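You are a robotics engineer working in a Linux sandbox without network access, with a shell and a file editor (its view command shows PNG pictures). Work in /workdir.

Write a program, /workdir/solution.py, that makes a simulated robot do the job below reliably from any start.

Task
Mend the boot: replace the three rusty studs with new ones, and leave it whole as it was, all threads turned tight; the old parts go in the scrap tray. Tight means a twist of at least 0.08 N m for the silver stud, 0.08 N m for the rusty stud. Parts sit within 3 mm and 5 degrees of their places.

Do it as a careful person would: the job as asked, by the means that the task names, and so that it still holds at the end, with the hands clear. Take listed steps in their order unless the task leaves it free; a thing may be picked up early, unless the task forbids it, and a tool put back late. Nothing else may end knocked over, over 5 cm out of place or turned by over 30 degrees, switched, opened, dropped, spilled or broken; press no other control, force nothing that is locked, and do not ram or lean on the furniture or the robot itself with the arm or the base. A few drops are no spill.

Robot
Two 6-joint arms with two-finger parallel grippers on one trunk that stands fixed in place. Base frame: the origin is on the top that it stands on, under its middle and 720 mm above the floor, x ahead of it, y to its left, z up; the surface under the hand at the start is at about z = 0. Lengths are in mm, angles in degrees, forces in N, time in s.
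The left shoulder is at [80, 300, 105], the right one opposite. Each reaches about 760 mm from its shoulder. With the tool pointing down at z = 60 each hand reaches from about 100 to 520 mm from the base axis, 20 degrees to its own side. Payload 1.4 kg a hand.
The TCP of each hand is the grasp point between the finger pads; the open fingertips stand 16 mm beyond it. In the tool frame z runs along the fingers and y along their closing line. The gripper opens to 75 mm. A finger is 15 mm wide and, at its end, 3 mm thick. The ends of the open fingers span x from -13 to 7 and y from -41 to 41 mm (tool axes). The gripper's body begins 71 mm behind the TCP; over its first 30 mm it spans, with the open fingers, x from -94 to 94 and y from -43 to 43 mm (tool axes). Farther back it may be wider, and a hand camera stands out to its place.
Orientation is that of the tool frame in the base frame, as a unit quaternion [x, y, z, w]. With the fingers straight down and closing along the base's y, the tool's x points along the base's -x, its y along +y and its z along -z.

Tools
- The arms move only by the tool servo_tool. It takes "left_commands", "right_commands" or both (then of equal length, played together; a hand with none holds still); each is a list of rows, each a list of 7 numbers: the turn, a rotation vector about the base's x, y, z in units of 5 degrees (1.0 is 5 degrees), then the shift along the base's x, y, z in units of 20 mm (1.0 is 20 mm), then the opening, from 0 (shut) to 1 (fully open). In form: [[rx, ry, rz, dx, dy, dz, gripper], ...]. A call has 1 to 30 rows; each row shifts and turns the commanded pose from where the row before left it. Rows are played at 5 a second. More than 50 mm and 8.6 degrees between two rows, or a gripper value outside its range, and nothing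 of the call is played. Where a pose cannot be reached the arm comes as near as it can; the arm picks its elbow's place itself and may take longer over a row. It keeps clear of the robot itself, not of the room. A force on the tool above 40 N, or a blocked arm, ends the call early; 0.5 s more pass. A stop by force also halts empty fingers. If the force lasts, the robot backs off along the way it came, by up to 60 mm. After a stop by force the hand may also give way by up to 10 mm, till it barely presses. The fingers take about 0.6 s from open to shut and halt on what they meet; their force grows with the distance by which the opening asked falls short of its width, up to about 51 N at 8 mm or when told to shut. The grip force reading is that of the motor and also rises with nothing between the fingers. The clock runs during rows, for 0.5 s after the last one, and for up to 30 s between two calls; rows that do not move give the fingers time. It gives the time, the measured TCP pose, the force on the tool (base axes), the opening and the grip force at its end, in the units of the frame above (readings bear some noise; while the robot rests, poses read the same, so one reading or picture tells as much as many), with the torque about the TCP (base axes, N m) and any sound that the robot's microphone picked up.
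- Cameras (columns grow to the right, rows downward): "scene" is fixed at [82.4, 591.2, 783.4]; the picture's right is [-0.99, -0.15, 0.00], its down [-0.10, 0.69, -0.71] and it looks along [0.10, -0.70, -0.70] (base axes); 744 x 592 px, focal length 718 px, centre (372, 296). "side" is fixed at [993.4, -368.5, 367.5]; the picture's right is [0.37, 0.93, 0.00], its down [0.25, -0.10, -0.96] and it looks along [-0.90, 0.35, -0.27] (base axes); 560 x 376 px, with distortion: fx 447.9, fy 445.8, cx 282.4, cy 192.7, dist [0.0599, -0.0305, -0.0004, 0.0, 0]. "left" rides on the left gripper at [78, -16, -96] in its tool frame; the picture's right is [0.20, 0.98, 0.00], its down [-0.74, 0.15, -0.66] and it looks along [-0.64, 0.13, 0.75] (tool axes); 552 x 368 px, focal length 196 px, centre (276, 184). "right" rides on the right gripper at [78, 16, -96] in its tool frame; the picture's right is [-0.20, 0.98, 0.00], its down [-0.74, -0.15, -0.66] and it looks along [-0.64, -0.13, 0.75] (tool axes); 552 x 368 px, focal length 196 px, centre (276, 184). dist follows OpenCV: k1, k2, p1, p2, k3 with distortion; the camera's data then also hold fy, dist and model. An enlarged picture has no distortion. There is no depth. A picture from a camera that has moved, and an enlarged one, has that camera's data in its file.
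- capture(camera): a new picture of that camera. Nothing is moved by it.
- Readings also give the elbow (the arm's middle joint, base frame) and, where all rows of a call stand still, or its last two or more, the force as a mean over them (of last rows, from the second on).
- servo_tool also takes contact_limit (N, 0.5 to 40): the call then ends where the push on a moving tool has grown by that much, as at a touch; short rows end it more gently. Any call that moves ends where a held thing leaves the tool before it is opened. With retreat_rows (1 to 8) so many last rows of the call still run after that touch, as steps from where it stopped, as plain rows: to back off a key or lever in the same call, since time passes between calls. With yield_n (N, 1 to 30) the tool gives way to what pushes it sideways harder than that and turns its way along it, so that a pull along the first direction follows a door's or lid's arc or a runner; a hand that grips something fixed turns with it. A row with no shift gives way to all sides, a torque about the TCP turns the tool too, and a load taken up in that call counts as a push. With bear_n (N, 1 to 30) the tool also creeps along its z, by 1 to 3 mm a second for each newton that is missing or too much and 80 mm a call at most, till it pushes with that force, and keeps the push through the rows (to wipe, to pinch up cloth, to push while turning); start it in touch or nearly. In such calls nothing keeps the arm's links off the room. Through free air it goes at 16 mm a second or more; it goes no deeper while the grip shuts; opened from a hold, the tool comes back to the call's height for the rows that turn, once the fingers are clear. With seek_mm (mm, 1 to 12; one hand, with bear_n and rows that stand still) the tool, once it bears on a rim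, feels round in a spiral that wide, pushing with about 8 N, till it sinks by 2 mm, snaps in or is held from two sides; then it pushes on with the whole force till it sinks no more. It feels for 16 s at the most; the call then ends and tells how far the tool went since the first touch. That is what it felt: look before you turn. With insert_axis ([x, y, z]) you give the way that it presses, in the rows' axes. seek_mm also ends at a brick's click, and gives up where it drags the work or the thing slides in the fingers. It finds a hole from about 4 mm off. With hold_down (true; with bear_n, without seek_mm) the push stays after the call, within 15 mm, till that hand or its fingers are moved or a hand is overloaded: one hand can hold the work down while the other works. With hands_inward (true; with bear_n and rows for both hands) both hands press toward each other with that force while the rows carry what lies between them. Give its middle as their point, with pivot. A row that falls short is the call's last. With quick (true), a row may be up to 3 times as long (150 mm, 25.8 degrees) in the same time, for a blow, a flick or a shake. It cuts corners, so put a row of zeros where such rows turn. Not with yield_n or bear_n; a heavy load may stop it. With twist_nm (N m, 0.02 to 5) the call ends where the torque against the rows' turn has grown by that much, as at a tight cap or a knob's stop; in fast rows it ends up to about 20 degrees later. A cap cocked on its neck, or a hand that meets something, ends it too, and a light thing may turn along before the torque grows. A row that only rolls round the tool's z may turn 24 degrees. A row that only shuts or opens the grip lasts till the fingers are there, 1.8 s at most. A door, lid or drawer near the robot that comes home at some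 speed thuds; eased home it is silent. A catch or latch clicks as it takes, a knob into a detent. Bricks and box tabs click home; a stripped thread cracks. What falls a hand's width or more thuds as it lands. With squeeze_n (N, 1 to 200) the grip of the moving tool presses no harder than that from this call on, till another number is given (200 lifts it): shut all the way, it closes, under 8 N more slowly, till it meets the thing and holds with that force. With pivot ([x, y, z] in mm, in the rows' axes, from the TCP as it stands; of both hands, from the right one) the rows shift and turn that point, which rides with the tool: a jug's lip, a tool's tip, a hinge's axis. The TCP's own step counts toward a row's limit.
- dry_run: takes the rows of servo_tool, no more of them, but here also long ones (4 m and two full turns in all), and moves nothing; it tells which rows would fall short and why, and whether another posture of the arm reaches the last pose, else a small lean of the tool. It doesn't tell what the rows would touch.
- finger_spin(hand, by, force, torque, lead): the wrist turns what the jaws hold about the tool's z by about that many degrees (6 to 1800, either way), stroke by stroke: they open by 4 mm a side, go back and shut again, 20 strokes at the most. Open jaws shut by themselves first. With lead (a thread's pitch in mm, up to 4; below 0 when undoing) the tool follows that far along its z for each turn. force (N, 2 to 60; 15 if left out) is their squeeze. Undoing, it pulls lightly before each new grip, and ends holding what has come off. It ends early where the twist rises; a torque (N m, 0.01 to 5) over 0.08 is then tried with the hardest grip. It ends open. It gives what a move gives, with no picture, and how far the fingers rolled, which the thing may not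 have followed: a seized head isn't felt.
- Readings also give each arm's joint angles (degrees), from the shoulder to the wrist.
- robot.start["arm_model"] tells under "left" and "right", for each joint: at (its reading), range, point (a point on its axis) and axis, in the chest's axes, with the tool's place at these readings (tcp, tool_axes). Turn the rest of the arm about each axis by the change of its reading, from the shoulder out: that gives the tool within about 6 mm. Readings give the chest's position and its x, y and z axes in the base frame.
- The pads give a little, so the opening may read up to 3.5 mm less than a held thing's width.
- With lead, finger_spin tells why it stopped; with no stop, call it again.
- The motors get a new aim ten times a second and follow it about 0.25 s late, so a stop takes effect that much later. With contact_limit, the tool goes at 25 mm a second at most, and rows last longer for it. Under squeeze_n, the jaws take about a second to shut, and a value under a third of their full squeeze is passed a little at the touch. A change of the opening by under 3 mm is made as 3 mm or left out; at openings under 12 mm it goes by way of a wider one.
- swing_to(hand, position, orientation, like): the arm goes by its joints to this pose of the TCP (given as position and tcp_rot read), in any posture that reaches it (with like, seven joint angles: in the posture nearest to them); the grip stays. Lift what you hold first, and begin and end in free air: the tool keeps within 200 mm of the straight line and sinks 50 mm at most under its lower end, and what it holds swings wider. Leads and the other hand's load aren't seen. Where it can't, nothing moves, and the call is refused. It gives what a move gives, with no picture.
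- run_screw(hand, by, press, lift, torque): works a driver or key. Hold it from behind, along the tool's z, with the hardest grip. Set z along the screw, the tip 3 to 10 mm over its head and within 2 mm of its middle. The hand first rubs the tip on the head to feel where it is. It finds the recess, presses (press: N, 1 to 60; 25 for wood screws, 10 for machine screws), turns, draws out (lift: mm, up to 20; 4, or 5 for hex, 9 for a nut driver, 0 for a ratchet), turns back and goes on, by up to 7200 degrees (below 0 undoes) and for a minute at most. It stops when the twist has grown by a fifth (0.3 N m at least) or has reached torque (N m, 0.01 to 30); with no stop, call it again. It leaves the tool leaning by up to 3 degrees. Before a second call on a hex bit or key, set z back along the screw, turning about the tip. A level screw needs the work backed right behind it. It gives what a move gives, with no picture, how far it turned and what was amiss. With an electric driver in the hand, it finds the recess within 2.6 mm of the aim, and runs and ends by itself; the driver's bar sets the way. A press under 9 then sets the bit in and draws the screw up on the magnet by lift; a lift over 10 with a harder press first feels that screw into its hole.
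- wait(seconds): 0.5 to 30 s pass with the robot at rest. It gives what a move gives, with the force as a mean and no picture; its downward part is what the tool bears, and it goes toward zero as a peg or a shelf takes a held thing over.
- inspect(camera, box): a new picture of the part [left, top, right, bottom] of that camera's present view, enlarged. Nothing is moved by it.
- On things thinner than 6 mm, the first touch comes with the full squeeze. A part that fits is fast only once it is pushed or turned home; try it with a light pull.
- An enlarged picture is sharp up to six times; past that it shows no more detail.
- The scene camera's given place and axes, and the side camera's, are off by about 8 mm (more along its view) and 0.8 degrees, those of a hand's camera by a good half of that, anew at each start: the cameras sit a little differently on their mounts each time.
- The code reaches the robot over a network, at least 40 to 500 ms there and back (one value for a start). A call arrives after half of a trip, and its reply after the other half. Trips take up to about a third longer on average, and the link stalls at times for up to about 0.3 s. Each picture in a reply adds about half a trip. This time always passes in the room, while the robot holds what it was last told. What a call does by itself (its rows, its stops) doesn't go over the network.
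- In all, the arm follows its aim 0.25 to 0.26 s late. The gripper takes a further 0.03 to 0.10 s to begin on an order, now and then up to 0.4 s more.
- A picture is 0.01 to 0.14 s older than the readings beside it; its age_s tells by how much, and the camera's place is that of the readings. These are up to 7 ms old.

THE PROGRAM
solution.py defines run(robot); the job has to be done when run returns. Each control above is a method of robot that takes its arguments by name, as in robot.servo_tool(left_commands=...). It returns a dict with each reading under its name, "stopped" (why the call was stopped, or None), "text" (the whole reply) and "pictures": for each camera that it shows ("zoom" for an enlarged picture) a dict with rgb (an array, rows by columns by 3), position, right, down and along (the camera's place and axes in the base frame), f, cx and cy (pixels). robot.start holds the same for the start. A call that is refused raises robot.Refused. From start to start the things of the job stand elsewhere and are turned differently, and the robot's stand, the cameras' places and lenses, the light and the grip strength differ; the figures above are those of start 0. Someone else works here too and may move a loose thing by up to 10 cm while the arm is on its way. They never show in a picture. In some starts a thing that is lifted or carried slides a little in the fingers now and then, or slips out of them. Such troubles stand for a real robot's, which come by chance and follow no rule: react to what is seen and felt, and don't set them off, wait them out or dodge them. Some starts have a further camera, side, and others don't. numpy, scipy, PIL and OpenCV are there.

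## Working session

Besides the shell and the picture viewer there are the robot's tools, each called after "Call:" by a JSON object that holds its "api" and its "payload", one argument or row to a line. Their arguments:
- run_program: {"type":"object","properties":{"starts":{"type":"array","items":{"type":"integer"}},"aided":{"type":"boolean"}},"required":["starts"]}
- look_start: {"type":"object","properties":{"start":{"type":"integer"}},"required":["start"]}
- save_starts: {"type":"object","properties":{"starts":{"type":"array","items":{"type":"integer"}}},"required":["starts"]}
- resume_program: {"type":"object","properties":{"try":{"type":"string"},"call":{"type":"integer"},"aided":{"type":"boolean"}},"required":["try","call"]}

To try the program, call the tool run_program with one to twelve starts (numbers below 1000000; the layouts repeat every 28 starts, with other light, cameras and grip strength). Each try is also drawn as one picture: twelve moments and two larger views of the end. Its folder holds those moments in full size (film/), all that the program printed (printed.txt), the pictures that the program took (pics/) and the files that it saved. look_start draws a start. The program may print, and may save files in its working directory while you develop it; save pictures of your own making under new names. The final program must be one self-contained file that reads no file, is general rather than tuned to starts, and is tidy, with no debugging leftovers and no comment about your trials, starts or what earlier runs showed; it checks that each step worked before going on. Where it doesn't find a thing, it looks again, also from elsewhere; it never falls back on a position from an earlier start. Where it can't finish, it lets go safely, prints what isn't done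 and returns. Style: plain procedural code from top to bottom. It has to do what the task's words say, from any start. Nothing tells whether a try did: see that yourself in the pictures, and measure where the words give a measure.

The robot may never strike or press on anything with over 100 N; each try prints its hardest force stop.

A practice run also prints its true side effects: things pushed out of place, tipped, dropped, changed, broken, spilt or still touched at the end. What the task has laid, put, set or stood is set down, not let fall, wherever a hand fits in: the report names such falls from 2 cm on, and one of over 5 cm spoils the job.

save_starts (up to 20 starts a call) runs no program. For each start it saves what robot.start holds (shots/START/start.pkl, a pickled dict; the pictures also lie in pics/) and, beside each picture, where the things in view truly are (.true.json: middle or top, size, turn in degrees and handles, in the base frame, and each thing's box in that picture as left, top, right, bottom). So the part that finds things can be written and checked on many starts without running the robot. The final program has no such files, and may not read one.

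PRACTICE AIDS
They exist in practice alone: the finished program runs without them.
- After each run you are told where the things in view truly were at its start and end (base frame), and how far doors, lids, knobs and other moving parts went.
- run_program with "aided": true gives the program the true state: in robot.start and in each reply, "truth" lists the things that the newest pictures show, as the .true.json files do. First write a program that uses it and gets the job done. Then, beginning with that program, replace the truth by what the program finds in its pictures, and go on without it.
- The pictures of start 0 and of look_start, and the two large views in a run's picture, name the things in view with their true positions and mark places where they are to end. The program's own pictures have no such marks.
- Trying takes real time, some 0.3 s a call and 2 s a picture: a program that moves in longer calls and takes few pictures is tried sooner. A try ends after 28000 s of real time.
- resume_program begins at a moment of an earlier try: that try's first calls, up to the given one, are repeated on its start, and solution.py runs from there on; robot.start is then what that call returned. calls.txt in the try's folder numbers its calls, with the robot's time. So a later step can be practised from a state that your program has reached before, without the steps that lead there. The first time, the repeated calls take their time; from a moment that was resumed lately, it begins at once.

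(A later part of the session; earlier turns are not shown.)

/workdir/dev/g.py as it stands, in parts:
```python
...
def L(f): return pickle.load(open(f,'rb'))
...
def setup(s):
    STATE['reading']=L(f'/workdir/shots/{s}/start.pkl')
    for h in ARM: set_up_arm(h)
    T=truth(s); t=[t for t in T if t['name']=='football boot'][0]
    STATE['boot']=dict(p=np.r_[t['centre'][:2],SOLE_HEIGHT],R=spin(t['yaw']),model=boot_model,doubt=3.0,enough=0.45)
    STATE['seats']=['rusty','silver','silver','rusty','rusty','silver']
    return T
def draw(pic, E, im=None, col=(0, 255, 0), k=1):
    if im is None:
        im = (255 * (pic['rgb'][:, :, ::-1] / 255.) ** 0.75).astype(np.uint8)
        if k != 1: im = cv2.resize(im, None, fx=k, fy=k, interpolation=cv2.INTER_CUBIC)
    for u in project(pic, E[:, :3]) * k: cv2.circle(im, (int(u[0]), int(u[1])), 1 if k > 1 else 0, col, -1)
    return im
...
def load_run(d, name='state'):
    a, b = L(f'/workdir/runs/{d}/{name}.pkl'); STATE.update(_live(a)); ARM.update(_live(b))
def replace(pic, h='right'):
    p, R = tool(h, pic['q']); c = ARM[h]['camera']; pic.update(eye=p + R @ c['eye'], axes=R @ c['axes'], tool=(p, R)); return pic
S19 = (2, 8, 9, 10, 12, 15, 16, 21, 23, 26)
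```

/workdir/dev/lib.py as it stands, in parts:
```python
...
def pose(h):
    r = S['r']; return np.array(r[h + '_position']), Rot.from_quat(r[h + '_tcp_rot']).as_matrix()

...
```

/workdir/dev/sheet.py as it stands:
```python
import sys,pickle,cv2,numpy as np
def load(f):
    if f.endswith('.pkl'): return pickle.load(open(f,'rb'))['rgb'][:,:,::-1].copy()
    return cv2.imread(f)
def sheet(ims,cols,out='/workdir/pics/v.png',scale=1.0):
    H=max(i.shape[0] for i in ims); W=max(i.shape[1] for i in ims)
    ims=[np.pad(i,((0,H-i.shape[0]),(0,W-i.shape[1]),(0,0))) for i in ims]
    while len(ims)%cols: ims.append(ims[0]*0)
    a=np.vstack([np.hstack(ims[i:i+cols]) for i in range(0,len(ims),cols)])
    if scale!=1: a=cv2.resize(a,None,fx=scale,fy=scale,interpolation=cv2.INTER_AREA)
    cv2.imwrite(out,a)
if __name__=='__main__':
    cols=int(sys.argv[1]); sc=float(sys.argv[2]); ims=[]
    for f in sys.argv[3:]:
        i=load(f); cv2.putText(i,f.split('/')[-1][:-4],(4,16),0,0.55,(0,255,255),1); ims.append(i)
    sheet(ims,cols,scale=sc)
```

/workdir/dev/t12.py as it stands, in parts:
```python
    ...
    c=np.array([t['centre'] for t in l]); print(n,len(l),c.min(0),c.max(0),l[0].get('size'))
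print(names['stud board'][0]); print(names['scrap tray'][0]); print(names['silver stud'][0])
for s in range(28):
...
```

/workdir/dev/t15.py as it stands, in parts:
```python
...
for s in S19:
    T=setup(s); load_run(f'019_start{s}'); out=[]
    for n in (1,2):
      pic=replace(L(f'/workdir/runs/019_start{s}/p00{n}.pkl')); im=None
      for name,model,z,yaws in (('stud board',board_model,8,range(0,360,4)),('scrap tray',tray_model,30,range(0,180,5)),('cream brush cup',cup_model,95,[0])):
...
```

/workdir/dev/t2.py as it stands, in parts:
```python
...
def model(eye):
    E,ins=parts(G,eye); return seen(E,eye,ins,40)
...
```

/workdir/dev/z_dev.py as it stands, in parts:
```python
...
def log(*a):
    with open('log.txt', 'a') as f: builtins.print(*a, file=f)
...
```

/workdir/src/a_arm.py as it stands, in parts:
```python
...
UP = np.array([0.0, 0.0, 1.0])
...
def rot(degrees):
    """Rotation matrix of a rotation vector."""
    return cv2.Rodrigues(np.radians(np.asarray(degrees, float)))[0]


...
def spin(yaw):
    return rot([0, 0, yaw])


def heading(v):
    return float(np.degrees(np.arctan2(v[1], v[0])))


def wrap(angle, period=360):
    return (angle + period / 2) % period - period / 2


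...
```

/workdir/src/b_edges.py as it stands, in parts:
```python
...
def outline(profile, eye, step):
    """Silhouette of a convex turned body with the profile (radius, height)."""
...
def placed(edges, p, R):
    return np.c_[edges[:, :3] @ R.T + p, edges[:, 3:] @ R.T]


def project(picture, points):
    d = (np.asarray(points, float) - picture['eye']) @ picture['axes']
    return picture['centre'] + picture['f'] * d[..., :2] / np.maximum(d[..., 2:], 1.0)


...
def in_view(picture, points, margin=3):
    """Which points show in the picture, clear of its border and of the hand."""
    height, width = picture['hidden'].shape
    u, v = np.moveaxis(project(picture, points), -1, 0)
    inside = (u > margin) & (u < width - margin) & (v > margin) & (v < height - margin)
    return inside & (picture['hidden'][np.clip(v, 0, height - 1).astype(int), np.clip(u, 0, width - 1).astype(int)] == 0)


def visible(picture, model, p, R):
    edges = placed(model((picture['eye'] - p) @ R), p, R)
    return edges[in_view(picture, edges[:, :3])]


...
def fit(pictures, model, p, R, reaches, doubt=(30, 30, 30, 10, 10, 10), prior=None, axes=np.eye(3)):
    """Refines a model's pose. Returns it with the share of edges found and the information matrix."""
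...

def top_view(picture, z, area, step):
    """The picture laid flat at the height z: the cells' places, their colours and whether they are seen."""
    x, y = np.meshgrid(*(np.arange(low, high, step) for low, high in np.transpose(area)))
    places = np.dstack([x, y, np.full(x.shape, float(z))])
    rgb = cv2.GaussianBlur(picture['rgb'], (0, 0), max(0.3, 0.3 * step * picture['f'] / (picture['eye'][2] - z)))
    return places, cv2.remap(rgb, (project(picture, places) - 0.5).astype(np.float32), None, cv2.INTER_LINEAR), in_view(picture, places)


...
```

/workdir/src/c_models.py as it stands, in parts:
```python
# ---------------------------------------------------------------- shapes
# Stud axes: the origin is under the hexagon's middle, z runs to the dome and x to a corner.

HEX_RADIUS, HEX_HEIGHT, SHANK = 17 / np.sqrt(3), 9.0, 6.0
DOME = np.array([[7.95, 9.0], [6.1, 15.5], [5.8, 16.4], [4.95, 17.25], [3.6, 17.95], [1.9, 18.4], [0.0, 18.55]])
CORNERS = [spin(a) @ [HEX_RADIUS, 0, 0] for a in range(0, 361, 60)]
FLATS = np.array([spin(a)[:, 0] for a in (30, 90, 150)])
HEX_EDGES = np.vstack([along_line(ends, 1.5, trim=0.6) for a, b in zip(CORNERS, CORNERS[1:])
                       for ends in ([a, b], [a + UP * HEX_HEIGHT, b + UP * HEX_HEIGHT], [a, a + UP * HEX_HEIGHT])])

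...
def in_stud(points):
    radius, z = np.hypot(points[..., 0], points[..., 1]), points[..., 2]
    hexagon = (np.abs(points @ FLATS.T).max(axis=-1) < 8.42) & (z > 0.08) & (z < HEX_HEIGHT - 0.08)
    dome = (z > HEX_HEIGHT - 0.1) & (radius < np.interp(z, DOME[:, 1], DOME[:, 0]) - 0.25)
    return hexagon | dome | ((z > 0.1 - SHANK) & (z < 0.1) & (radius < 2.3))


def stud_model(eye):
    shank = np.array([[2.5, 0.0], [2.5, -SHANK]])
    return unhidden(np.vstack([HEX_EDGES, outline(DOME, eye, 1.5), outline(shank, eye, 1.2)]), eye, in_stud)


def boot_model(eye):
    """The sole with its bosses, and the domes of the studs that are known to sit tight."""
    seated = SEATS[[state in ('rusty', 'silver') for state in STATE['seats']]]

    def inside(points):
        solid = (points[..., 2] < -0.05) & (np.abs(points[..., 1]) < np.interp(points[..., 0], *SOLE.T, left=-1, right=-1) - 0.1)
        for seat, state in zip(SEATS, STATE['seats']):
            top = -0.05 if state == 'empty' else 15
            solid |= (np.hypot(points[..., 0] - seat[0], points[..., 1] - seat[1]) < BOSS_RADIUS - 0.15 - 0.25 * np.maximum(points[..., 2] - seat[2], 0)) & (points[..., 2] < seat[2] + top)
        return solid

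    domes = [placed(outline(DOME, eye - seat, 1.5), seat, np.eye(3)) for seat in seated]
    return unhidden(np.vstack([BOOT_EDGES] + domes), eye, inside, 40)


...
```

View /workdir/pics/v.png

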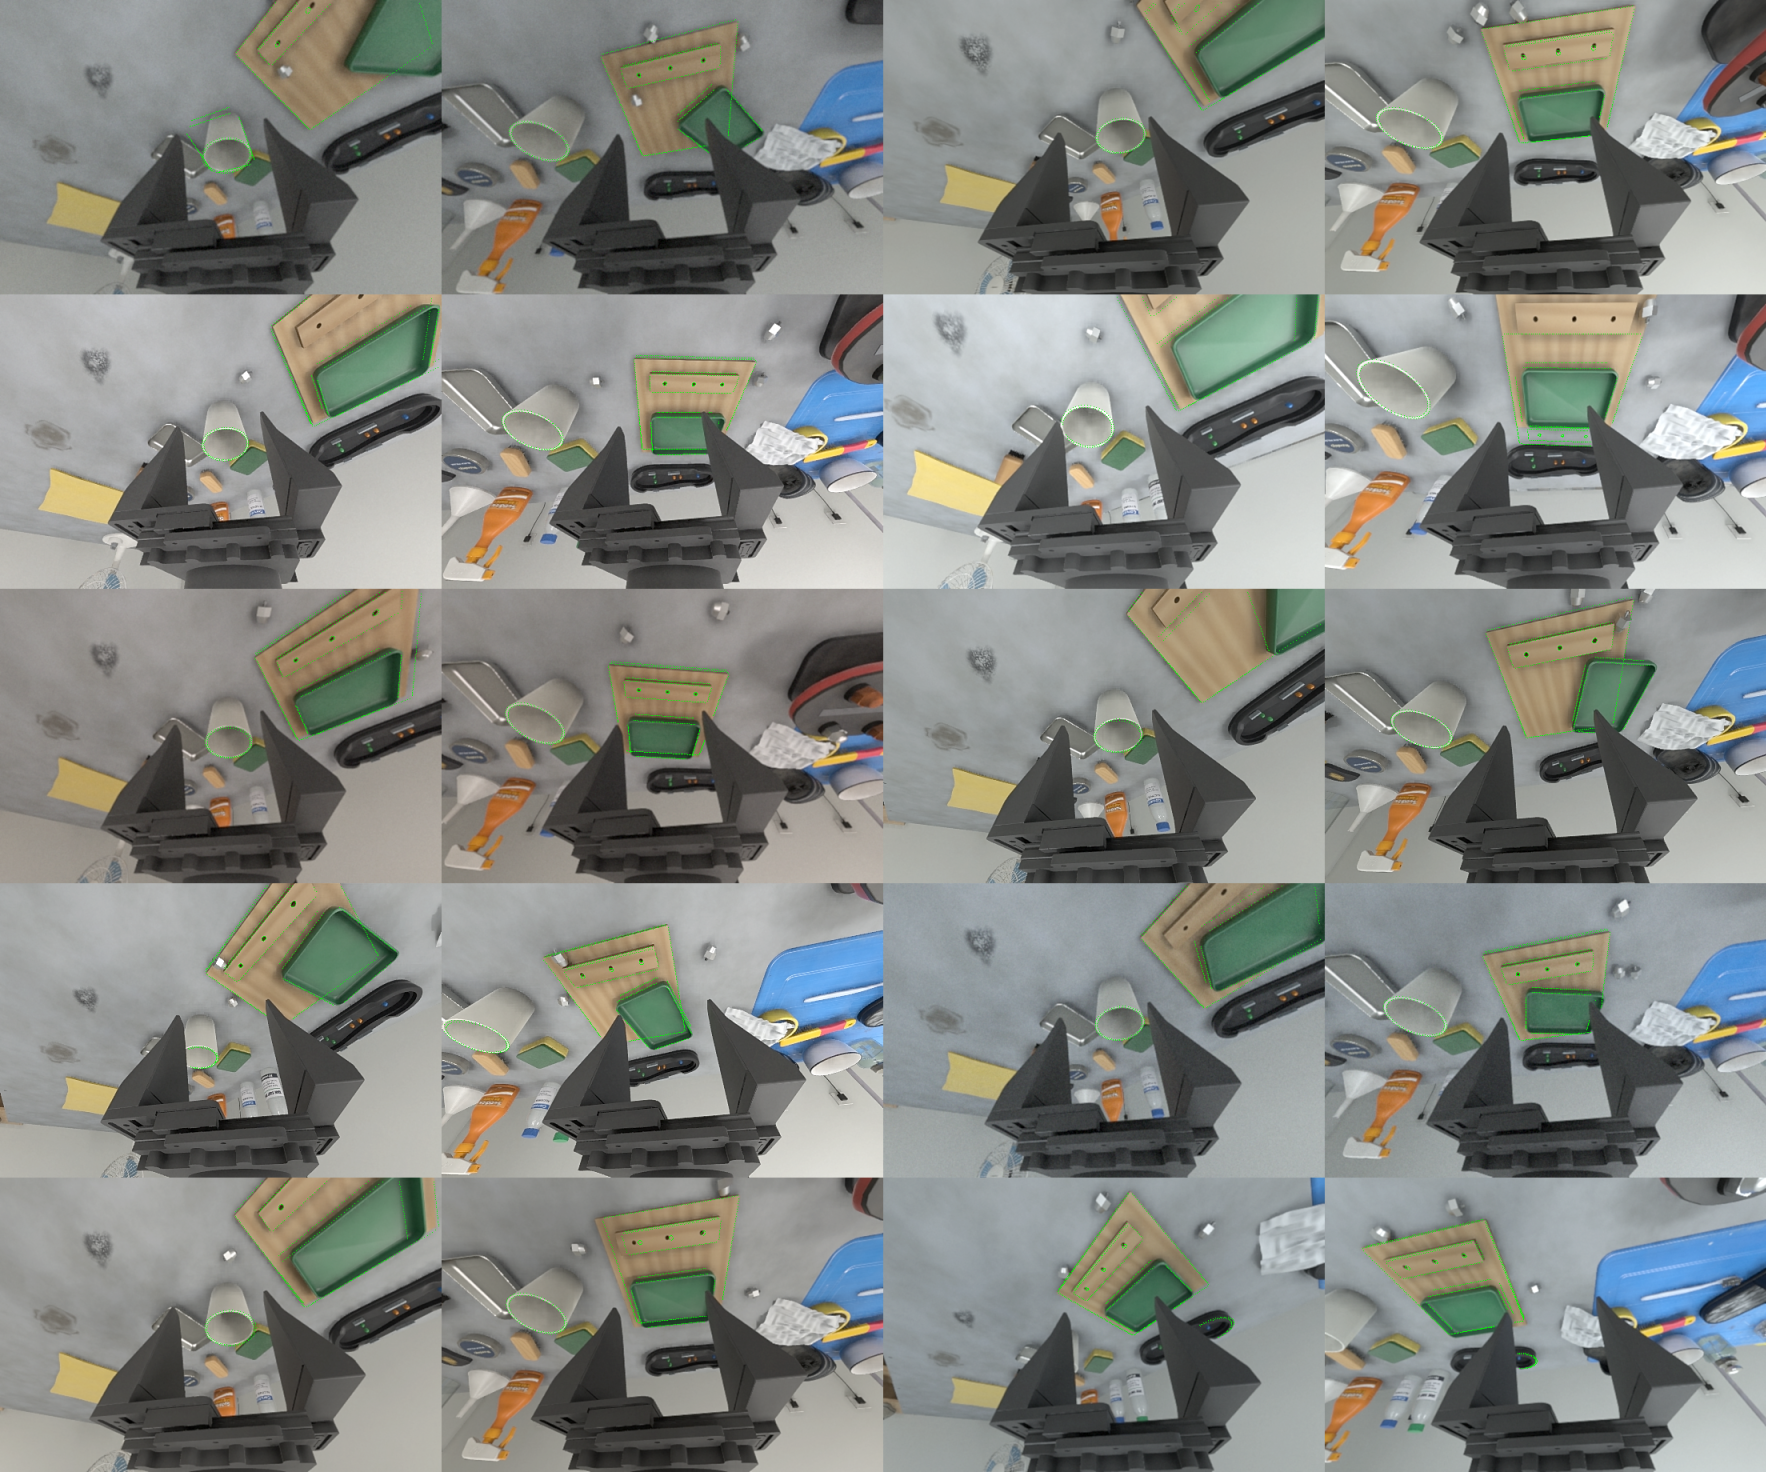

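```bash
cd /workdir
cat > dev/t16.py <<'EOF'
from g import *
def disc(r,step): 
    n=int(r/step); k=(np.hypot(*np.mgrid[-n:n+1,-n:n+1])<=r/step).astype(np.float32); return k
def stud_spots(picture,z,area,step=1.5):
    places,colours,seen=top_view(picture,z,area,step)
    lab=np.log(colours.astype(np.float32)+8); back=np.log(cv2.medianBlur(colours,31).astype(np.float32)+8)
    odd=np.linalg.norm(lab-back,axis=2); odd=odd**2/(odd**2+0.2**2)
    g=lab.mean(axis=2); gx,gy=(cv2.Sobel(g,cv2.CV_32F,dx,1-dx,scale=.125) for dx in (1,0))
    m=gx*gx+gy*gy; n=1/(m+0.03**2)
    k=disc(12,step); k/=k.sum(); f=lambda a,k=k: cv2.filter2D((a*seen).astype(np.float32),-1,k)
    a,b,c=f(gx*gx*n),f(gx*gy*n),f(gy*gy*n); corner=(a+c)-np.sqrt((a-c)**2+4*b*b)
    grey=np.exp(-(np.linalg.norm(lab-lab.mean(axis=2,keepdims=True),axis=2)/0.15)**2)
    k2=disc(28,step); k3=disc(17,step); p=(len(k2)-len(k3))//2; k2-=np.pad(k3,p); k2/=k2.sum()
    ks=disc(7,step); ks/=ks.sum()
    score=(corner-0.7*f(m*n,k2)+0.3*(f(odd)-f(odd,k2)))*f(grey,ks)
    peak=(score==cv2.dilate(score,np.ones((13,13))))&(score>0.03)
    o=np.argsort(-score[peak]); return places[peak][o],score[peak][o],score,colours
ims=[]
for s in S19:
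    T=setup(s); load_run(f'019_start{s}'); S=np.array([t['centre'] for t in T if t['name']=='silver stud' and t['centre'][2]<50]); out=[]
    for n in (1,2,3):
        pic=replace(L(f'/workdir/runs/019_start{s}/p00{n}.pkl'))
        P,sc,im,col=stud_spots(pic,12,[[80,-700],[560,20]])
        o=[]
        for c in S:
            if not in_view(pic,c[None])[0]: continue
            d=np.linalg.norm(P[:,:2]-c[:2],axis=1); i=np.argmax(d<35) if (d<35).any() else -1
            o.append(f'{i}:{sc[i]:.2f}' if i>=0 else 'miss')
        out.append(' '.join(o)+f' [{len(P)} 4th {sc[3]:.2f}]')
        if n==2:
            col=col[:,:,::-1].copy()
            for j,p in enumerate(P[:10]): u=(int((p[0]-80)/1.5),int((p[1]+700)/1.5)); cv2.circle(col,u,12,(0,255,255),1); cv2.putText(col,str(j),(u[0]+12,u[1]),0,.4,(0,0,255))
            ims.append(col)
    print(s,*out,sep=' | ')
sheet(ims,5)
EOF
cd dev && python3 t16.py
```

```text
2 | 1:0.49 [73 4th 0.43] | 6:0.42 3:0.45 1:0.55 [79 4th 0.45] | 2:0.39 3:0.35 0:0.59 [54 4th 0.35]
8 | 0:0.70 [37 4th 0.57] | 0:0.72 0:0.72 1:0.71 [46 4th 0.56] |  [19 4th 0.24]
9 | 0:0.73 [49 4th 0.53] | 2:0.68 1:0.69 0:0.80 [56 4th 0.57] | 2:0.58 0:0.79 1:0.71 [47 4th 0.44]
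10 | 0:0.65 [50 4th 0.40] | 0:0.80 4:0.56 miss [60 4th 0.57] | 4:0.41 0:0.69 [46 4th 0.42]
12 | 0:0.67 [39 4th 0.45] | 0:0.68 1:0.61 [55 4th 0.48] | 1:0.47 0:0.59 [49 4th 0.38]
15 |  [40 4th 0.56] | 2:0.57 1:0.59 1:0.59 [61 4th 0.56] | 1:0.59 3:0.29 0:0.61 [41 4th 0.29]
16 | 3:0.52 1:0.53 [47 4th 0.52] | 0:0.68 3:0.51 2:0.56 [49 4th 0.51] | 0:0.72 [30 4th 0.32]
21 |  [65 4th 0.46] | 0:0.72 2:0.54 2:0.54 [75 4th 0.49] | 0:0.69 1:0.53 1:0.53 [58 4th 0.28]
23 | 0:0.66 [37 4th 0.53] | 5:0.47 1:0.60 0:0.80 [48 4th 0.54] | 1:0.57 0:0.72 [33 4th 0.30]
26 | 0:0.77 2:0.56 1:0.61 [28 4th 0.49] | 0:0.80 2:0.55 1:0.60 [40 4th 0.52] | 0:0.62 [39 4th 0.33]
```

View /workdir/pics/v.png

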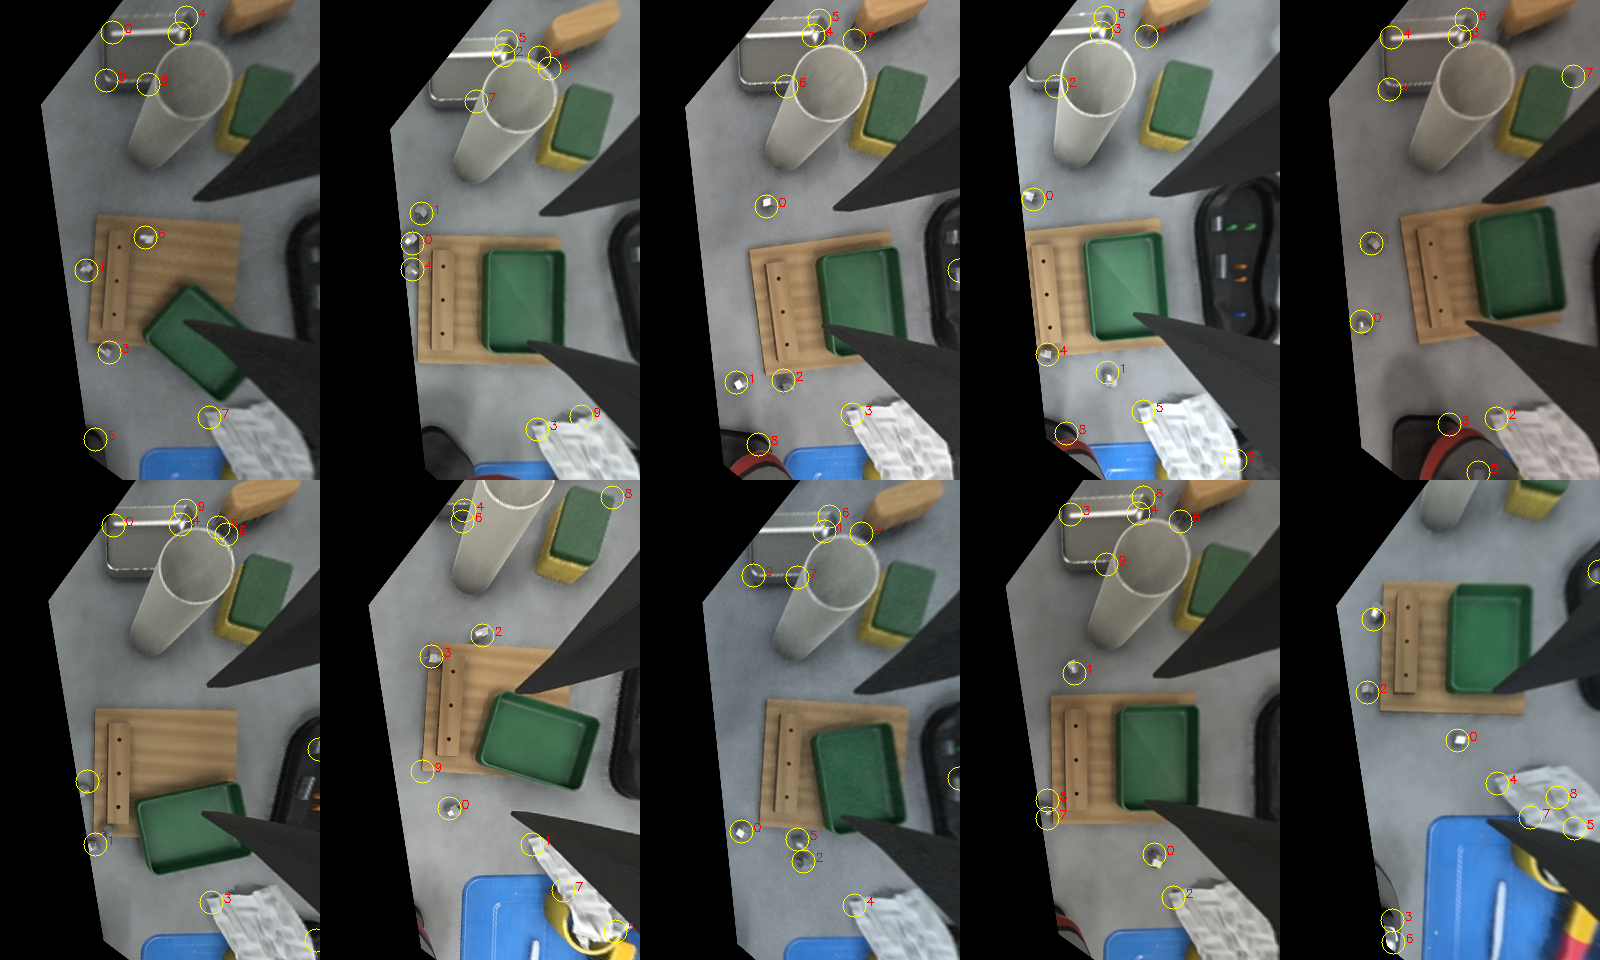

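```bash
cd /workdir && python3 - <<'EOF'
s=open('src/b_edges.py').read()
s=s[:s.index('def top_view')]+'''def top_view(picture, middle, span, step):
    """The picture laid flat at the height of middle: the cells' places, their colours and whether they are seen."""
    x, y = np.meshgrid(*[np.arange(-span, span, step)] * 2)
    places = middle + np.dstack([x, y, 0 * x])
    rgb = cv2.GaussianBlur(picture['rgb'], (0, 0), max(0.3, 0.3 * step * picture['f'] / np.linalg.norm(picture['eye'] - middle)))
    return places, cv2.remap(rgb, (project(picture, places) - 0.5).astype(np.float32), None, cv2.INTER_LINEAR), in_view(picture, places)


def search(picture, model, middle, turns, span, step):
    """For each of the turns, the score and the place, level with middle, at which a model suits a picture best."""
    eye = picture['eye'] - middle
    figures = []
    for R in turns:
        edges = placed(model(eye @ R), 0, R)
        edges = edges[np.abs(edges[:, 2]) * span < 4 * step * eye[2]]
        a, b = (eye[:2] + (ends - eye)[:, :2] * eye[2] / (eye[2] - ends[:, 2:]) for ends in (edges[:, :3], edges[:, :3] + 0.1 * edges[:, 3:]))
        figures.append((np.rint(a / step).astype(int), 2 * np.arctan2(*(b - a).T)))
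    half = max(np.abs(cells).max() for cells, _ in figures)
    places, colours, seen = top_view(picture, middle, span + half * step, step)
    gx, gy = (cv2.Sobel(np.sqrt(colours.astype(np.float32) + 6) * 10, cv2.CV_32F, dx, 1 - dx, scale=0.125) for dx in (1, 0))
    field = np.dstack([(gx * gx - gy * gy).mean(axis=2), (2 * gx * gy).mean(axis=2)])
    field = cv2.GaussianBlur(field * (seen / (np.linalg.norm(field, axis=2) + 4)).astype(np.float32)[..., None], (0, 0), 1.0)
    found = []
    for R, (cells, angles) in zip(turns, figures):
        kernel = np.zeros((2 * half + 1, 2 * half + 1, 2), np.float32)
        np.add.at(kernel, tuple(cells.T[::-1] + half), np.c_[np.cos(angles), -np.sin(angles)] / len(cells))
        _, score, _, (x, y) = cv2.minMaxLoc(cv2.matchTemplate(field, kernel, cv2.TM_CCORR))
        found.append((score, places[y + half, x + half], R))
    return sorted(found, key=lambda pose: -pose[0])


def locate(picture, model, middle, turns, span, step, doubt, heights=(0,), count=4):
    """Searches a picture for a model and fits it. Returns its pose and the share of all its edges that are found."""
    best = middle, turns[0], 0.0
    for height in heights:
        for _, p, R in search(picture, model, middle + UP * height, turns, span, step)[:count]:
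            p, R, quality, _ = fit([picture], model, p, R, [8, 6, 4, 3, 2, 2], doubt)
            quality *= np.sqrt(in_view(picture, placed(model((picture['eye'] - p) @ R), p, R)[:, :3]).mean())
            best = max(best, (p, R, quality), key=lambda pose: pose[2])
    return best
'''
open('src/b_edges.py','w').write(s)
s=open('src/c_models.py').read()
s=s.replace("the origin is under the hexagon's middle","the origin is in the hexagon's middle")
s=s.replace("HEX_RADIUS, HEX_HEIGHT, SHANK = 17 / np.sqrt(3), 9.0, 6.0","HEX_RADIUS, HEX_HALF, TIP = 17 / np.sqrt(3), 4.5, 10.5")
s=s.replace("[[7.95, 9.0], [6.1, 15.5], [5.8, 16.4], [4.95, 17.25], [3.6, 17.95], [1.9, 18.4], [0.0, 18.55]]","[[7.95, 4.5], [6.1, 11.0], [5.8, 11.9], [4.95, 12.75], [3.6, 13.45], [1.9, 13.9], [0.0, 14.05]]")
s=s.replace("spin(a) @ [HEX_RADIUS, 0, 0] for","spin(a) @ [HEX_RADIUS, 0, -HEX_HALF] for")
s=s.replace("UP * HEX_HEIGHT","2 * HEX_HALF * UP")
s=s.replace("(z > 0.08) & (z < HEX_HEIGHT - 0.08)","(np.abs(z) < HEX_HALF - 0.08)")
s=s.replace("(z > HEX_HEIGHT - 0.1)","(z > 0)")
s=s.replace("((z > 0.1 - SHANK) & (z < 0.1) & (radius < 2.3))","((z > 0.1 - TIP) & (z < 0) & (radius < 2.3))")
s=s.replace("[[2.5, 0.0], [2.5, -SHANK]]","[[2.5, -HEX_HALF], [2.5, -TIP]]")
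s=s.replace("placed(outline(DOME, eye - seat, 1.5), seat, np.eye(3)) for seat in seated","placed(outline(DOME, eye - seat, 1.5), seat, np.eye(3)) for seat in seated + HEX_HALF * UP")
open('src/c_models.py','w').write(s)
EOF
cat > dev/t17.py <<'EOF'
from g import *
LYING=[spin(yaw)@rot([0,-tilt,0])@spin(roll) for tilt,roll in ((90,0),(90,30),(110,0),(70,0),(42,0)) for yaw in range(0,360,15)]
ims=[]; rng=np.random.default_rng(0)
for s in S19:
    T=setup(s); load_run(f'019_start{s}')
    for n in range(7,18,2):
        try: pic=L(f'/workdir/runs/019_start{s}/p{n:03d}.pkl')
        except FileNotFoundError: continue
        t=pic['tag']; c=np.array(t['centre']); t0=time.time()
        p,R,q=locate(pic,stud_model,c,LYING,35,0.7,(10,10,10,15,15,15),heights=(-10,8),count=3)
        print(s,n,f"q {q:.2f} d {(p-c).round()} yaw {wrap(heading(R[:,2])-t['yaw']-90,180):.0f} tilt {np.degrees(np.arccos(R[2,2])):.0f} {t['tilt']} t {time.time()-t0:.1f}")
        im=draw(pic,visible(pic,stud_model,p,R)); u=np.clip(project(pic,p).astype(int),90,[552-90,368-90]); im=im[u[1]-90:u[1]+90,u[0]-90:u[0]+90].copy(); cv2.putText(im,f'{s} {n} {q:.2f}',(2,12),0,.45,(0,255,255)); ims.append(im)
sheet(ims,10)
EOF
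cd dev && python3 t17.py | awk '{printf "%s%s", $0, (NR%2? "  ||  ":"\n")}'
```

```text
2 7 q 0.47 d [-10. -12.  -2.] yaw -0 tilt 91 90 t 0.7  ||  2 9 q 0.47 d [-11. -10.  -2.] yaw 0 tilt 91 90 t 0.6
2 11 q 0.46 d [-5. -4. -1.] yaw -35 tilt 80 78 t 0.7  ||  2 13 q 0.25 d [-9. -7.  7.] yaw -28 tilt 72 78 t 0.6
2 15 q 0.51 d [ -9. -11.   0.] yaw 1 tilt 94 91 t 0.6  ||  2 17 q 0.56 d [-12.  -9.   1.] yaw -0 tilt 95 91 t 0.6
8 7 q 0.26 d [ -4. -35.  10.] yaw -5 tilt 40 74 t 0.6  ||  8 9 q 0.40 d [ 4.  4. -9.] yaw -22 tilt 69 74 t 0.6
8 11 q 0.58 d [3. 6. 1.] yaw 1 tilt 92 90 t 0.6  ||  8 13 q 0.69 d [5. 7. 0.] yaw 1 tilt 92 90 t 0.7
8 15 q 0.55 d [ 3.  8. -1.] yaw 1 tilt 90 90 t 0.6  ||  8 17 q 0.61 d [ 3.  8. -2.] yaw 1 tilt 90 90 t 0.6
9 7 q 0.59 d [-7. -4. -2.] yaw -1 tilt 89 90 t 0.7  ||  9 9 q 0.61 d [-6. -4. -3.] yaw -1 tilt 89 90 t 0.7
9 11 q 0.51 d [-5. -0. -2.] yaw -3 tilt 84 90 t 0.6  ||  9 13 q 0.59 d [-6. -2. -3.] yaw -1 tilt 89 90 t 0.6
9 15 q 0.54 d [-11.  -9.  -5.] yaw -1 tilt 88 90 t 0.6  ||  9 17 q 0.52 d [-12.  -8.  -4.] yaw -1 tilt 88 90 t 0.7
10 7 q 0.28 d [-19. -13.  14.] yaw -90 tilt 73 90 t 0.6  ||  10 9 q 0.51 d [-14. -15.   2.] yaw -2 tilt 91 90 t 0.6
10 11 q 0.58 d [-5. -4.  1.] yaw 0 tilt 111 110 t 0.6  ||  10 13 q 0.49 d [-6. -6.  2.] yaw -2 tilt 112 110 t 0.7
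10 15 q 0.52 d [-5. -7. -4.] yaw -0 tilt 92 90 t 0.6  ||  10 17 q 0.59 d [-6. -6. -3.] yaw -1 tilt 91 90 t 0.6
12 7 q 0.63 d [-4. -6. -4.] yaw -1 tilt 41 42 t 0.6  ||  12 9 q 0.25 d [-1. -6.  2.] yaw -59 tilt 47 42 t 0.6
12 11 q 0.50 d [-6. -0.  1.] yaw -1 tilt 89 90 t 0.6  ||  12 13 q 0.57 d [-5. -0.  2.] yaw -1 tilt 93 90 t 0.6
12 15 q 0.47 d [-8. -6. -1.] yaw -1 tilt 88 90 t 0.6  ||  12 17 q 0.54 d [-9. -7. -1.] yaw -1 tilt 88 90 t 0.6
15 7 q 0.58 d [-4. -2. -2.] yaw 0 tilt 89 90 t 0.6  ||  15 9 q 0.49 d [-5. -2. -2.] yaw 1 tilt 89 90 t 0.6
15 11 q 0.55 d [-4. -2.  1.] yaw 0 tilt 108 110 t 0.6  ||  15 13 q 0.71 d [-5. -2. -1.] yaw 1 tilt 109 110 t 0.6
15 15 q 0.55 d [ 21. -31.   8.] yaw 7 tilt 109 90 t 0.6  ||  15 17 q 0.56 d [-5. -0. -2.] yaw 0 tilt 90 90 t 0.6
16 7 q 0.54 d [-1. -3. -0.] yaw 1 tilt 91 90 t 0.6  ||  16 9 q 0.62 d [-2. -3. -1.] yaw -0 tilt 92 90 t 0.6
16 11 q 0.62 d [-9. -2. -1.] yaw 1 tilt 90 90 t 0.6  ||  16 13 q 0.61 d [-7. -2. -1.] yaw 1 tilt 90 90 t 0.6
16 15 q 0.57 d [-6. -3. -0.] yaw 0 tilt 92 90 t 0.6  ||  16 17 q 0.62 d [-6. -3. -1.] yaw 0 tilt 92 90 t 0.6
21 7 q 0.57 d [-0.  1. -2.] yaw 1 tilt 90 90 t 0.6  ||  21 9 q 0.56 d [ 1.  1. -1.] yaw 0 tilt 93 90 t 0.6
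21 11 q 0.61 d [-1.  1. -3.] yaw 1 tilt 89 90 t 0.6  ||  21 13 q 0.56 d [-2.  1. -4.] yaw 1 tilt 89 90 t 0.7
21 15 q 0.62 d [ 1.  1. -3.] yaw 2 tilt 92 90 t 0.6  ||  21 17 q 0.58 d [ 1.  1. -2.] yaw -0 tilt 93 90 t 0.6
23 7 q 0.60 d [-7. -5.  1.] yaw -1 tilt 89 90 t 0.6  ||  23 9 q 0.60 d [-7. -6. -0.] yaw -1 tilt 89 90 t 0.6
23 11 q 0.34 d [-12. -12.  -3.] yaw 14 tilt 53 90 t 0.6  ||  23 13 q 0.54 d [-13. -15.   0.] yaw -0 tilt 94 90 t 0.6
23 15 q 0.51 d [-4. -6. -2.] yaw -0 tilt 90 90 t 0.6  ||  23 17 q 0.61 d [-2. -6. -1.] yaw -0 tilt 87 90 t 0.6
26 7 q 0.42 d [-3.  1.  9.] yaw 2 tilt 89 90 t 0.6  ||  26 9 q 0.56 d [-1.  2.  0.] yaw 2 tilt 89 90 t 0.7
26 11 q 0.51 d [-1.  3.  0.] yaw 1 tilt 90 90 t 0.6  ||  26 13 q 0.57 d [-1.  3. -0.] yaw 1 tilt 90 90 t 0.6
26 15 q 0.62 d [0. 1. 3.] yaw 13 tilt 99 97 t 0.6  ||  26 17 q 0.46 d [-0.  2.  5.] yaw 11 tilt 96 97 t 0.7
```

View /workdir/pics/v.png

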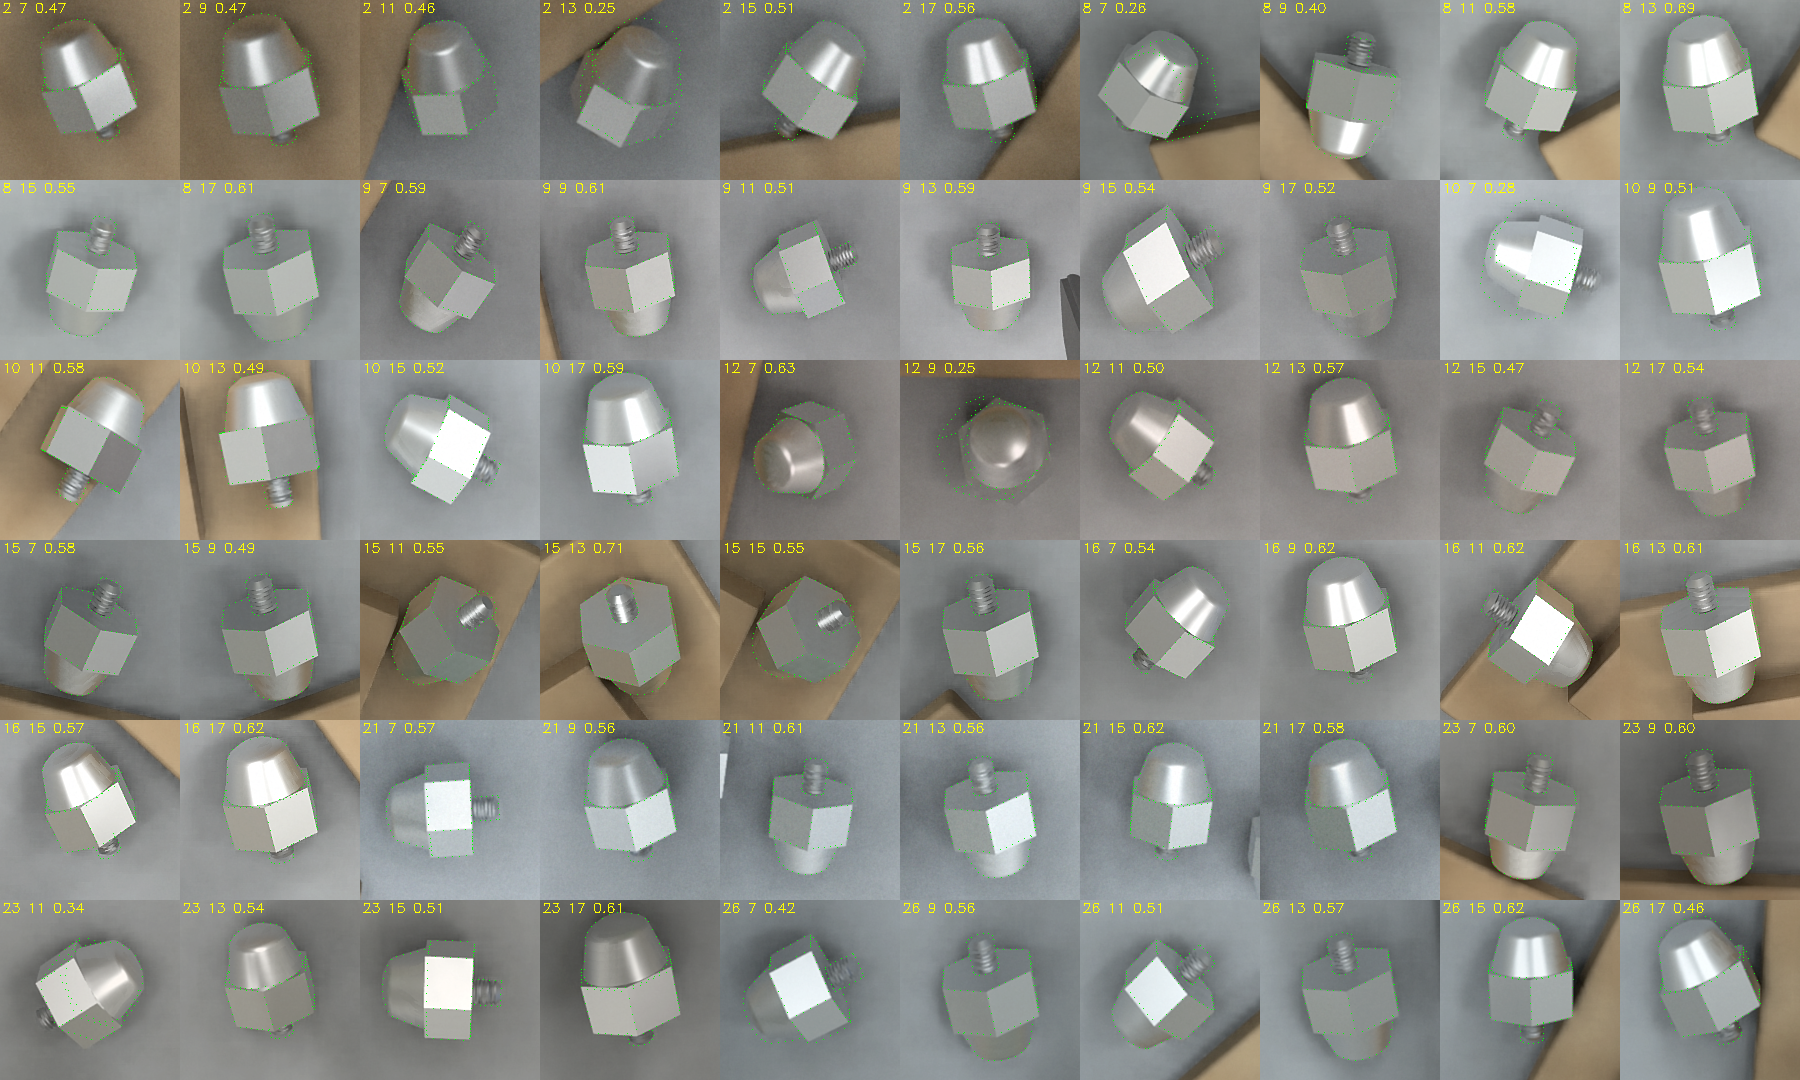

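```bash
cd /workdir && cat > dev/t18.py <<'EOF'
from g import *
import itertools
pics=[]
for s in S19:
    for n in range(7,18,2): pics.append((s,n,L(f'/workdir/runs/019_start{s}/p{n:03d}.pkl')))
src=open('/workdir/src/b_edges.py').read()
for sat,step,dy,count,H in ((4,0.7,15,8,(0,)),(1.5,0.7,15,8,(0,)),(1.5,0.5,10,8,(0,)),(0.7,0.5,10,8,(0,)),(1.5,0.7,10,12,(0,)),(1.5,0.5,10,5,(-5,4))):
    exec(src.replace('axis=2) + 4)',f'axis=2) + {sat})'))
    LYING=[spin(yaw)@rot([0,-tilt,0])@spin(roll) for tilt,roll in ((90,0),(90,30),(110,0),(70,0),(70,30),(42,0)) for yaw in range(0,360,dy)]
    bad=[]; t0=time.time(); Q=[]
    for s,n,pic in pics:
        t=pic['tag']; c=np.array(t['centre'])
        p,R,q=locate(pic,stud_model,c,LYING,30,step,(10,10,10,15,15,15),heights=H,count=count); Q.append(q)
        if q<0.45: bad.append((s,n,round(q,2)))
    print(sat,step,dy,count,H,round((time.time()-t0)/60,2),round(np.mean(Q),3),bad)
EOF
cd dev && python3 t18.py
```

```text
4 0.7 15 8 (0,) 0.43 0.542 [(2, 13, np.float64(0.31)), (10, 7, np.float64(0.24)), (12, 9, np.float64(0.36)), (23, 11, np.float64(0.29)), (26, 7, np.float64(0.42))]
1.5 0.7 15 8 (0,) 0.45 0.54 [(2, 13, np.float64(0.31)), (8, 9, np.float64(0.44)), (10, 7, np.float64(0.23)), (12, 9, np.float64(0.36)), (23, 11, np.float64(0.26)), (26, 7, np.float64(0.42))]
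1.5 0.5 10 8 (0,) 0.84 0.548 [(2, 13, np.float64(0.31)), (10, 7, np.float64(0.26)), (12, 9, np.float64(0.42)), (26, 7, np.float64(0.42))]
0.7 0.5 10 8 (0,) 0.7 0.548 [(2, 13, np.float64(0.31)), (10, 7, np.float64(0.26)), (12, 9, np.float64(0.42)), (26, 7, np.float64(0.42))]
1.5 0.7 10 12 (0,) 0.55 0.547 [(2, 11, np.float64(0.44)), (2, 13, np.float64(0.32)), (8, 9, np.float64(0.38)), (10, 7, np.float64(0.26)), (12, 9, np.float64(0.42)), (26, 7, np.float64(0.42))]
1.5 0.5 10 5 (-5, 4) 1.44 0.548 [(2, 11, np.float64(0.44)), (2, 13, np.float64(0.3)), (8, 9, np.float64(0.42)), (10, 7, np.float64(0.31)), (12, 9, np.float64(0.43)), (26, 7, np.float64(0.42))]
```

```bash
cd /workdir && cat > dev/t19.py <<'EOF'
from g import *
LYING=[spin(yaw)@rot([0,-tilt,0])@spin(roll) for tilt,roll in ((90,0),(90,30),(110,0),(70,0),(70,30),(42,0)) for yaw in range(0,360,10)]
ims=[]
for s,n in ((10,7),(23,11),(26,7),(2,13),(12,9)):
    pic=L(f'/workdir/runs/019_start{s}/p{n:03d}.pkl'); t=pic['tag']; c=np.array(t['centre'])
    F=search(pic,stud_model,c,LYING,30,0.5)
    for sc,p,R in F[:5]:
        p2,R2,q,_=fit([pic],stud_model,p,R,[8,6,4,3,2,2],(10,10,10,15,15,15))
        print(s,n,f"{sc:.2f} q {q:.2f} d {(p-c).round()} {(p2-c).round()} yaw {wrap(heading(R[:,2])-t['yaw']-90,180):.0f} tilt {np.degrees(np.arccos(R[2,2])):.0f} {t['tilt']}")
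    sc,p,R=F[0]
    im=draw(pic,visible(pic,stud_model,p,R),k=2); u=2*np.clip(project(pic,p).astype(int),90,[552-90,368-90]); ims.append(im[u[1]-180:u[1]+180,u[0]-180:u[0]+180].copy())
sheet(ims,5)
EOF
cd dev && python3 t19.py
```

```text
10 7 0.30 q 0.26 d [-18. -16.   0.] [-18. -16.  -1.] yaw 76 tilt 42 90
10 7 0.30 q 0.20 d [-15. -12.   0.] [-16. -10.   2.] yaw -24 tilt 42 90
10 7 0.29 q 0.15 d [-18. -16.   0.] [-18. -15.   2.] yaw 86 tilt 42 90
10 7 0.29 q 0.28 d [-16. -20.   0.] [-15. -20.   1.] yaw 86 tilt 70 90
10 7 0.28 q 0.29 d [-18. -16.   0.] [-18. -13.   6.] yaw -84 tilt 42 90
23 11 0.35 q 0.29 d [-14. -11.   0.] [-13. -12.  -2.] yaw 20 tilt 42 90
23 11 0.33 q 0.33 d [-13. -12.   0.] [-12. -13.  -2.] yaw 10 tilt 70 90
23 11 0.33 q 0.55 d [-13. -14.   0.] [-13. -14.   1.] yaw 0 tilt 90 90
23 11 0.30 q 0.30 d [-13. -11.   0.] [-13. -10.   2.] yaw 10 tilt 42 90
23 11 0.29 q 0.20 d [-13. -12.   0.] [-13. -12.  -1.] yaw 20 tilt 70 90
26 7 0.38 q 0.42 d [0. 0. 0.] [ 0.  1. -0.] yaw -2 tilt 90 90
26 7 0.34 q 0.39 d [0. 0. 0.] [ 0.  0. -0.] yaw -2 tilt 90 90
26 7 0.31 q 0.42 d [0. 0. 0.] [-0.  1.  1.] yaw 8 tilt 90 90
26 7 0.30 q 0.22 d [-4. -4.  0.] [-5. -4.  3.] yaw 78 tilt 42 90
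26 7 0.29 q 0.26 d [2. 4. 0.] [ 3.  3. -4.] yaw -82 tilt 70 90
2 13 0.32 q 0.30 d [-5. -6.  0.] [-5. -6.  0.] yaw -41 tilt 70 78
2 13 0.26 q 0.28 d [-6. -4.  0.] [-5. -3. -2.] yaw -21 tilt 70 78
2 13 0.25 q 0.30 d [ -4. -10.   0.] [ -3. -10.  -0.] yaw 19 tilt 70 78
2 13 0.24 q 0.26 d [-5. -2.  0.] [-6. -3.  1.] yaw -31 tilt 90 78
2 13 0.24 q 0.24 d [-5. -6.  0.] [-4. -6. -1.] yaw -51 tilt 70 78
12 9 0.29 q 0.22 d [-2. -6.  0.] [-2. -7.  2.] yaw -74 tilt 42 42
12 9 0.29 q 0.42 d [-4. -4.  0.] [-4. -4. -2.] yaw -4 tilt 42 42
12 9 0.28 q 0.26 d [-2. -6.  0.] [-2. -5. -1.] yaw -64 tilt 42 42
12 9 0.28 q 0.20 d [ -6. -12.   0.] [ -5. -12.  -0.] yaw -14 tilt 42 42
12 9 0.27 q 0.24 d [-2. -6.  0.] [-2. -6.  2.] yaw -54 tilt 42 42
```

View /workdir/pics/v.png

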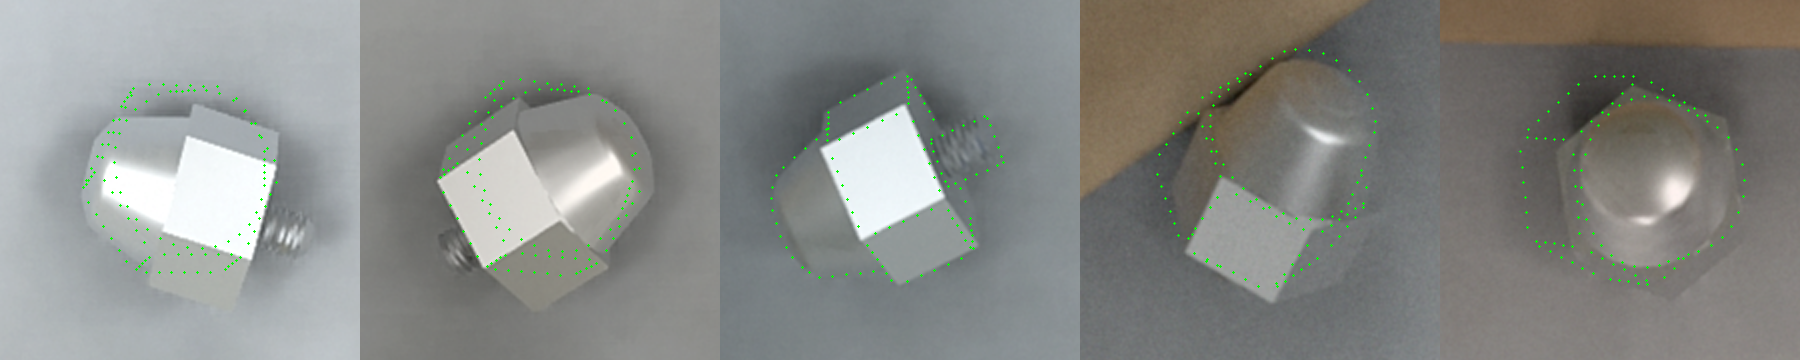

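```bash
cd /workdir && cat > dev/t18.py <<'EOF'
from g import *
pics=[]
for s in S19:
    for n in range(7,18,2): pics.append((s,n,L(f'/workdir/runs/019_start{s}/p{n:03d}.pkl')))
src=open('/workdir/src/b_edges.py').read()
old=src[src.index("    field = cv2.GaussianBlur(field * (seen"):src.index("    found = []\n    for R, (cells")]
for sat,k,bl,step,dy,count in ((1,5,1,0.5,10,8),(2,5,1,0.5,10,8),(1,3,1,0.5,10,8),(1,3,0.8,0.7,10,8),(1,5,1.3,0.5,10,8),(1,5,1,0.5,15,8),(0.5,5,1,0.5,10,8)):
    exec(src.replace(old,f'''    size = np.linalg.norm(field, axis=2)
    sharp = cv2.morphologyEx(np.sqrt(size), cv2.MORPH_TOPHAT, np.ones(({k}, {k})))
    field = cv2.GaussianBlur(field * (seen * sharp / (sharp + {sat}) / (size + 1e-6))[..., None], (0, 0), {bl})
'''))
    LYING=[spin(yaw)@rot([0,-tilt,0])@spin(roll) for tilt,roll in ((90,0),(90,30),(110,0),(70,0),(70,30),(42,0)) for yaw in range(0,360,dy)]
    bad=[]; t0=time.time(); Q=[]
    for s,n,pic in pics:
        t=pic['tag']; c=np.array(t['centre'])
        p,R,q=locate(pic,stud_model,c,LYING,30,step,(10,10,10,15,15,15),count=count); Q.append(q)
        if q<0.45: bad.append((s,n,round(float(q),2)))
    print(sat,k,bl,step,dy,count,round((time.time()-t0)/60,2),round(np.mean(Q),3),bad)
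EOF
cd dev && python3 t18.py
```

```text
1 5 1 0.5 10 8 0.69 0.553 [(2, 13, 0.31), (12, 9, 0.42), (26, 7, 0.42)]
2 5 1 0.5 10 8 0.69 0.553 [(2, 13, 0.31), (12, 9, 0.42), (26, 7, 0.42)]
1 3 1 0.5 10 8 0.71 0.553 [(2, 13, 0.31), (12, 9, 0.42), (26, 7, 0.42)]
1 3 0.8 0.7 10 8 0.51 0.552 [(2, 13, 0.32), (12, 9, 0.38), (26, 7, 0.42)]
1 5 1.3 0.5 10 8 0.66 0.554 [(2, 13, 0.31), (12, 9, 0.42), (26, 7, 0.42)]
1 5 1 0.5 15 8 0.47 0.548 [(2, 13, 0.3), (10, 7, 0.29), (12, 9, 0.42), (26, 7, 0.42)]
0.5 5 1 0.5 10 8 0.71 0.553 [(2, 13, 0.31), (12, 9, 0.42), (26, 7, 0.42)]
```

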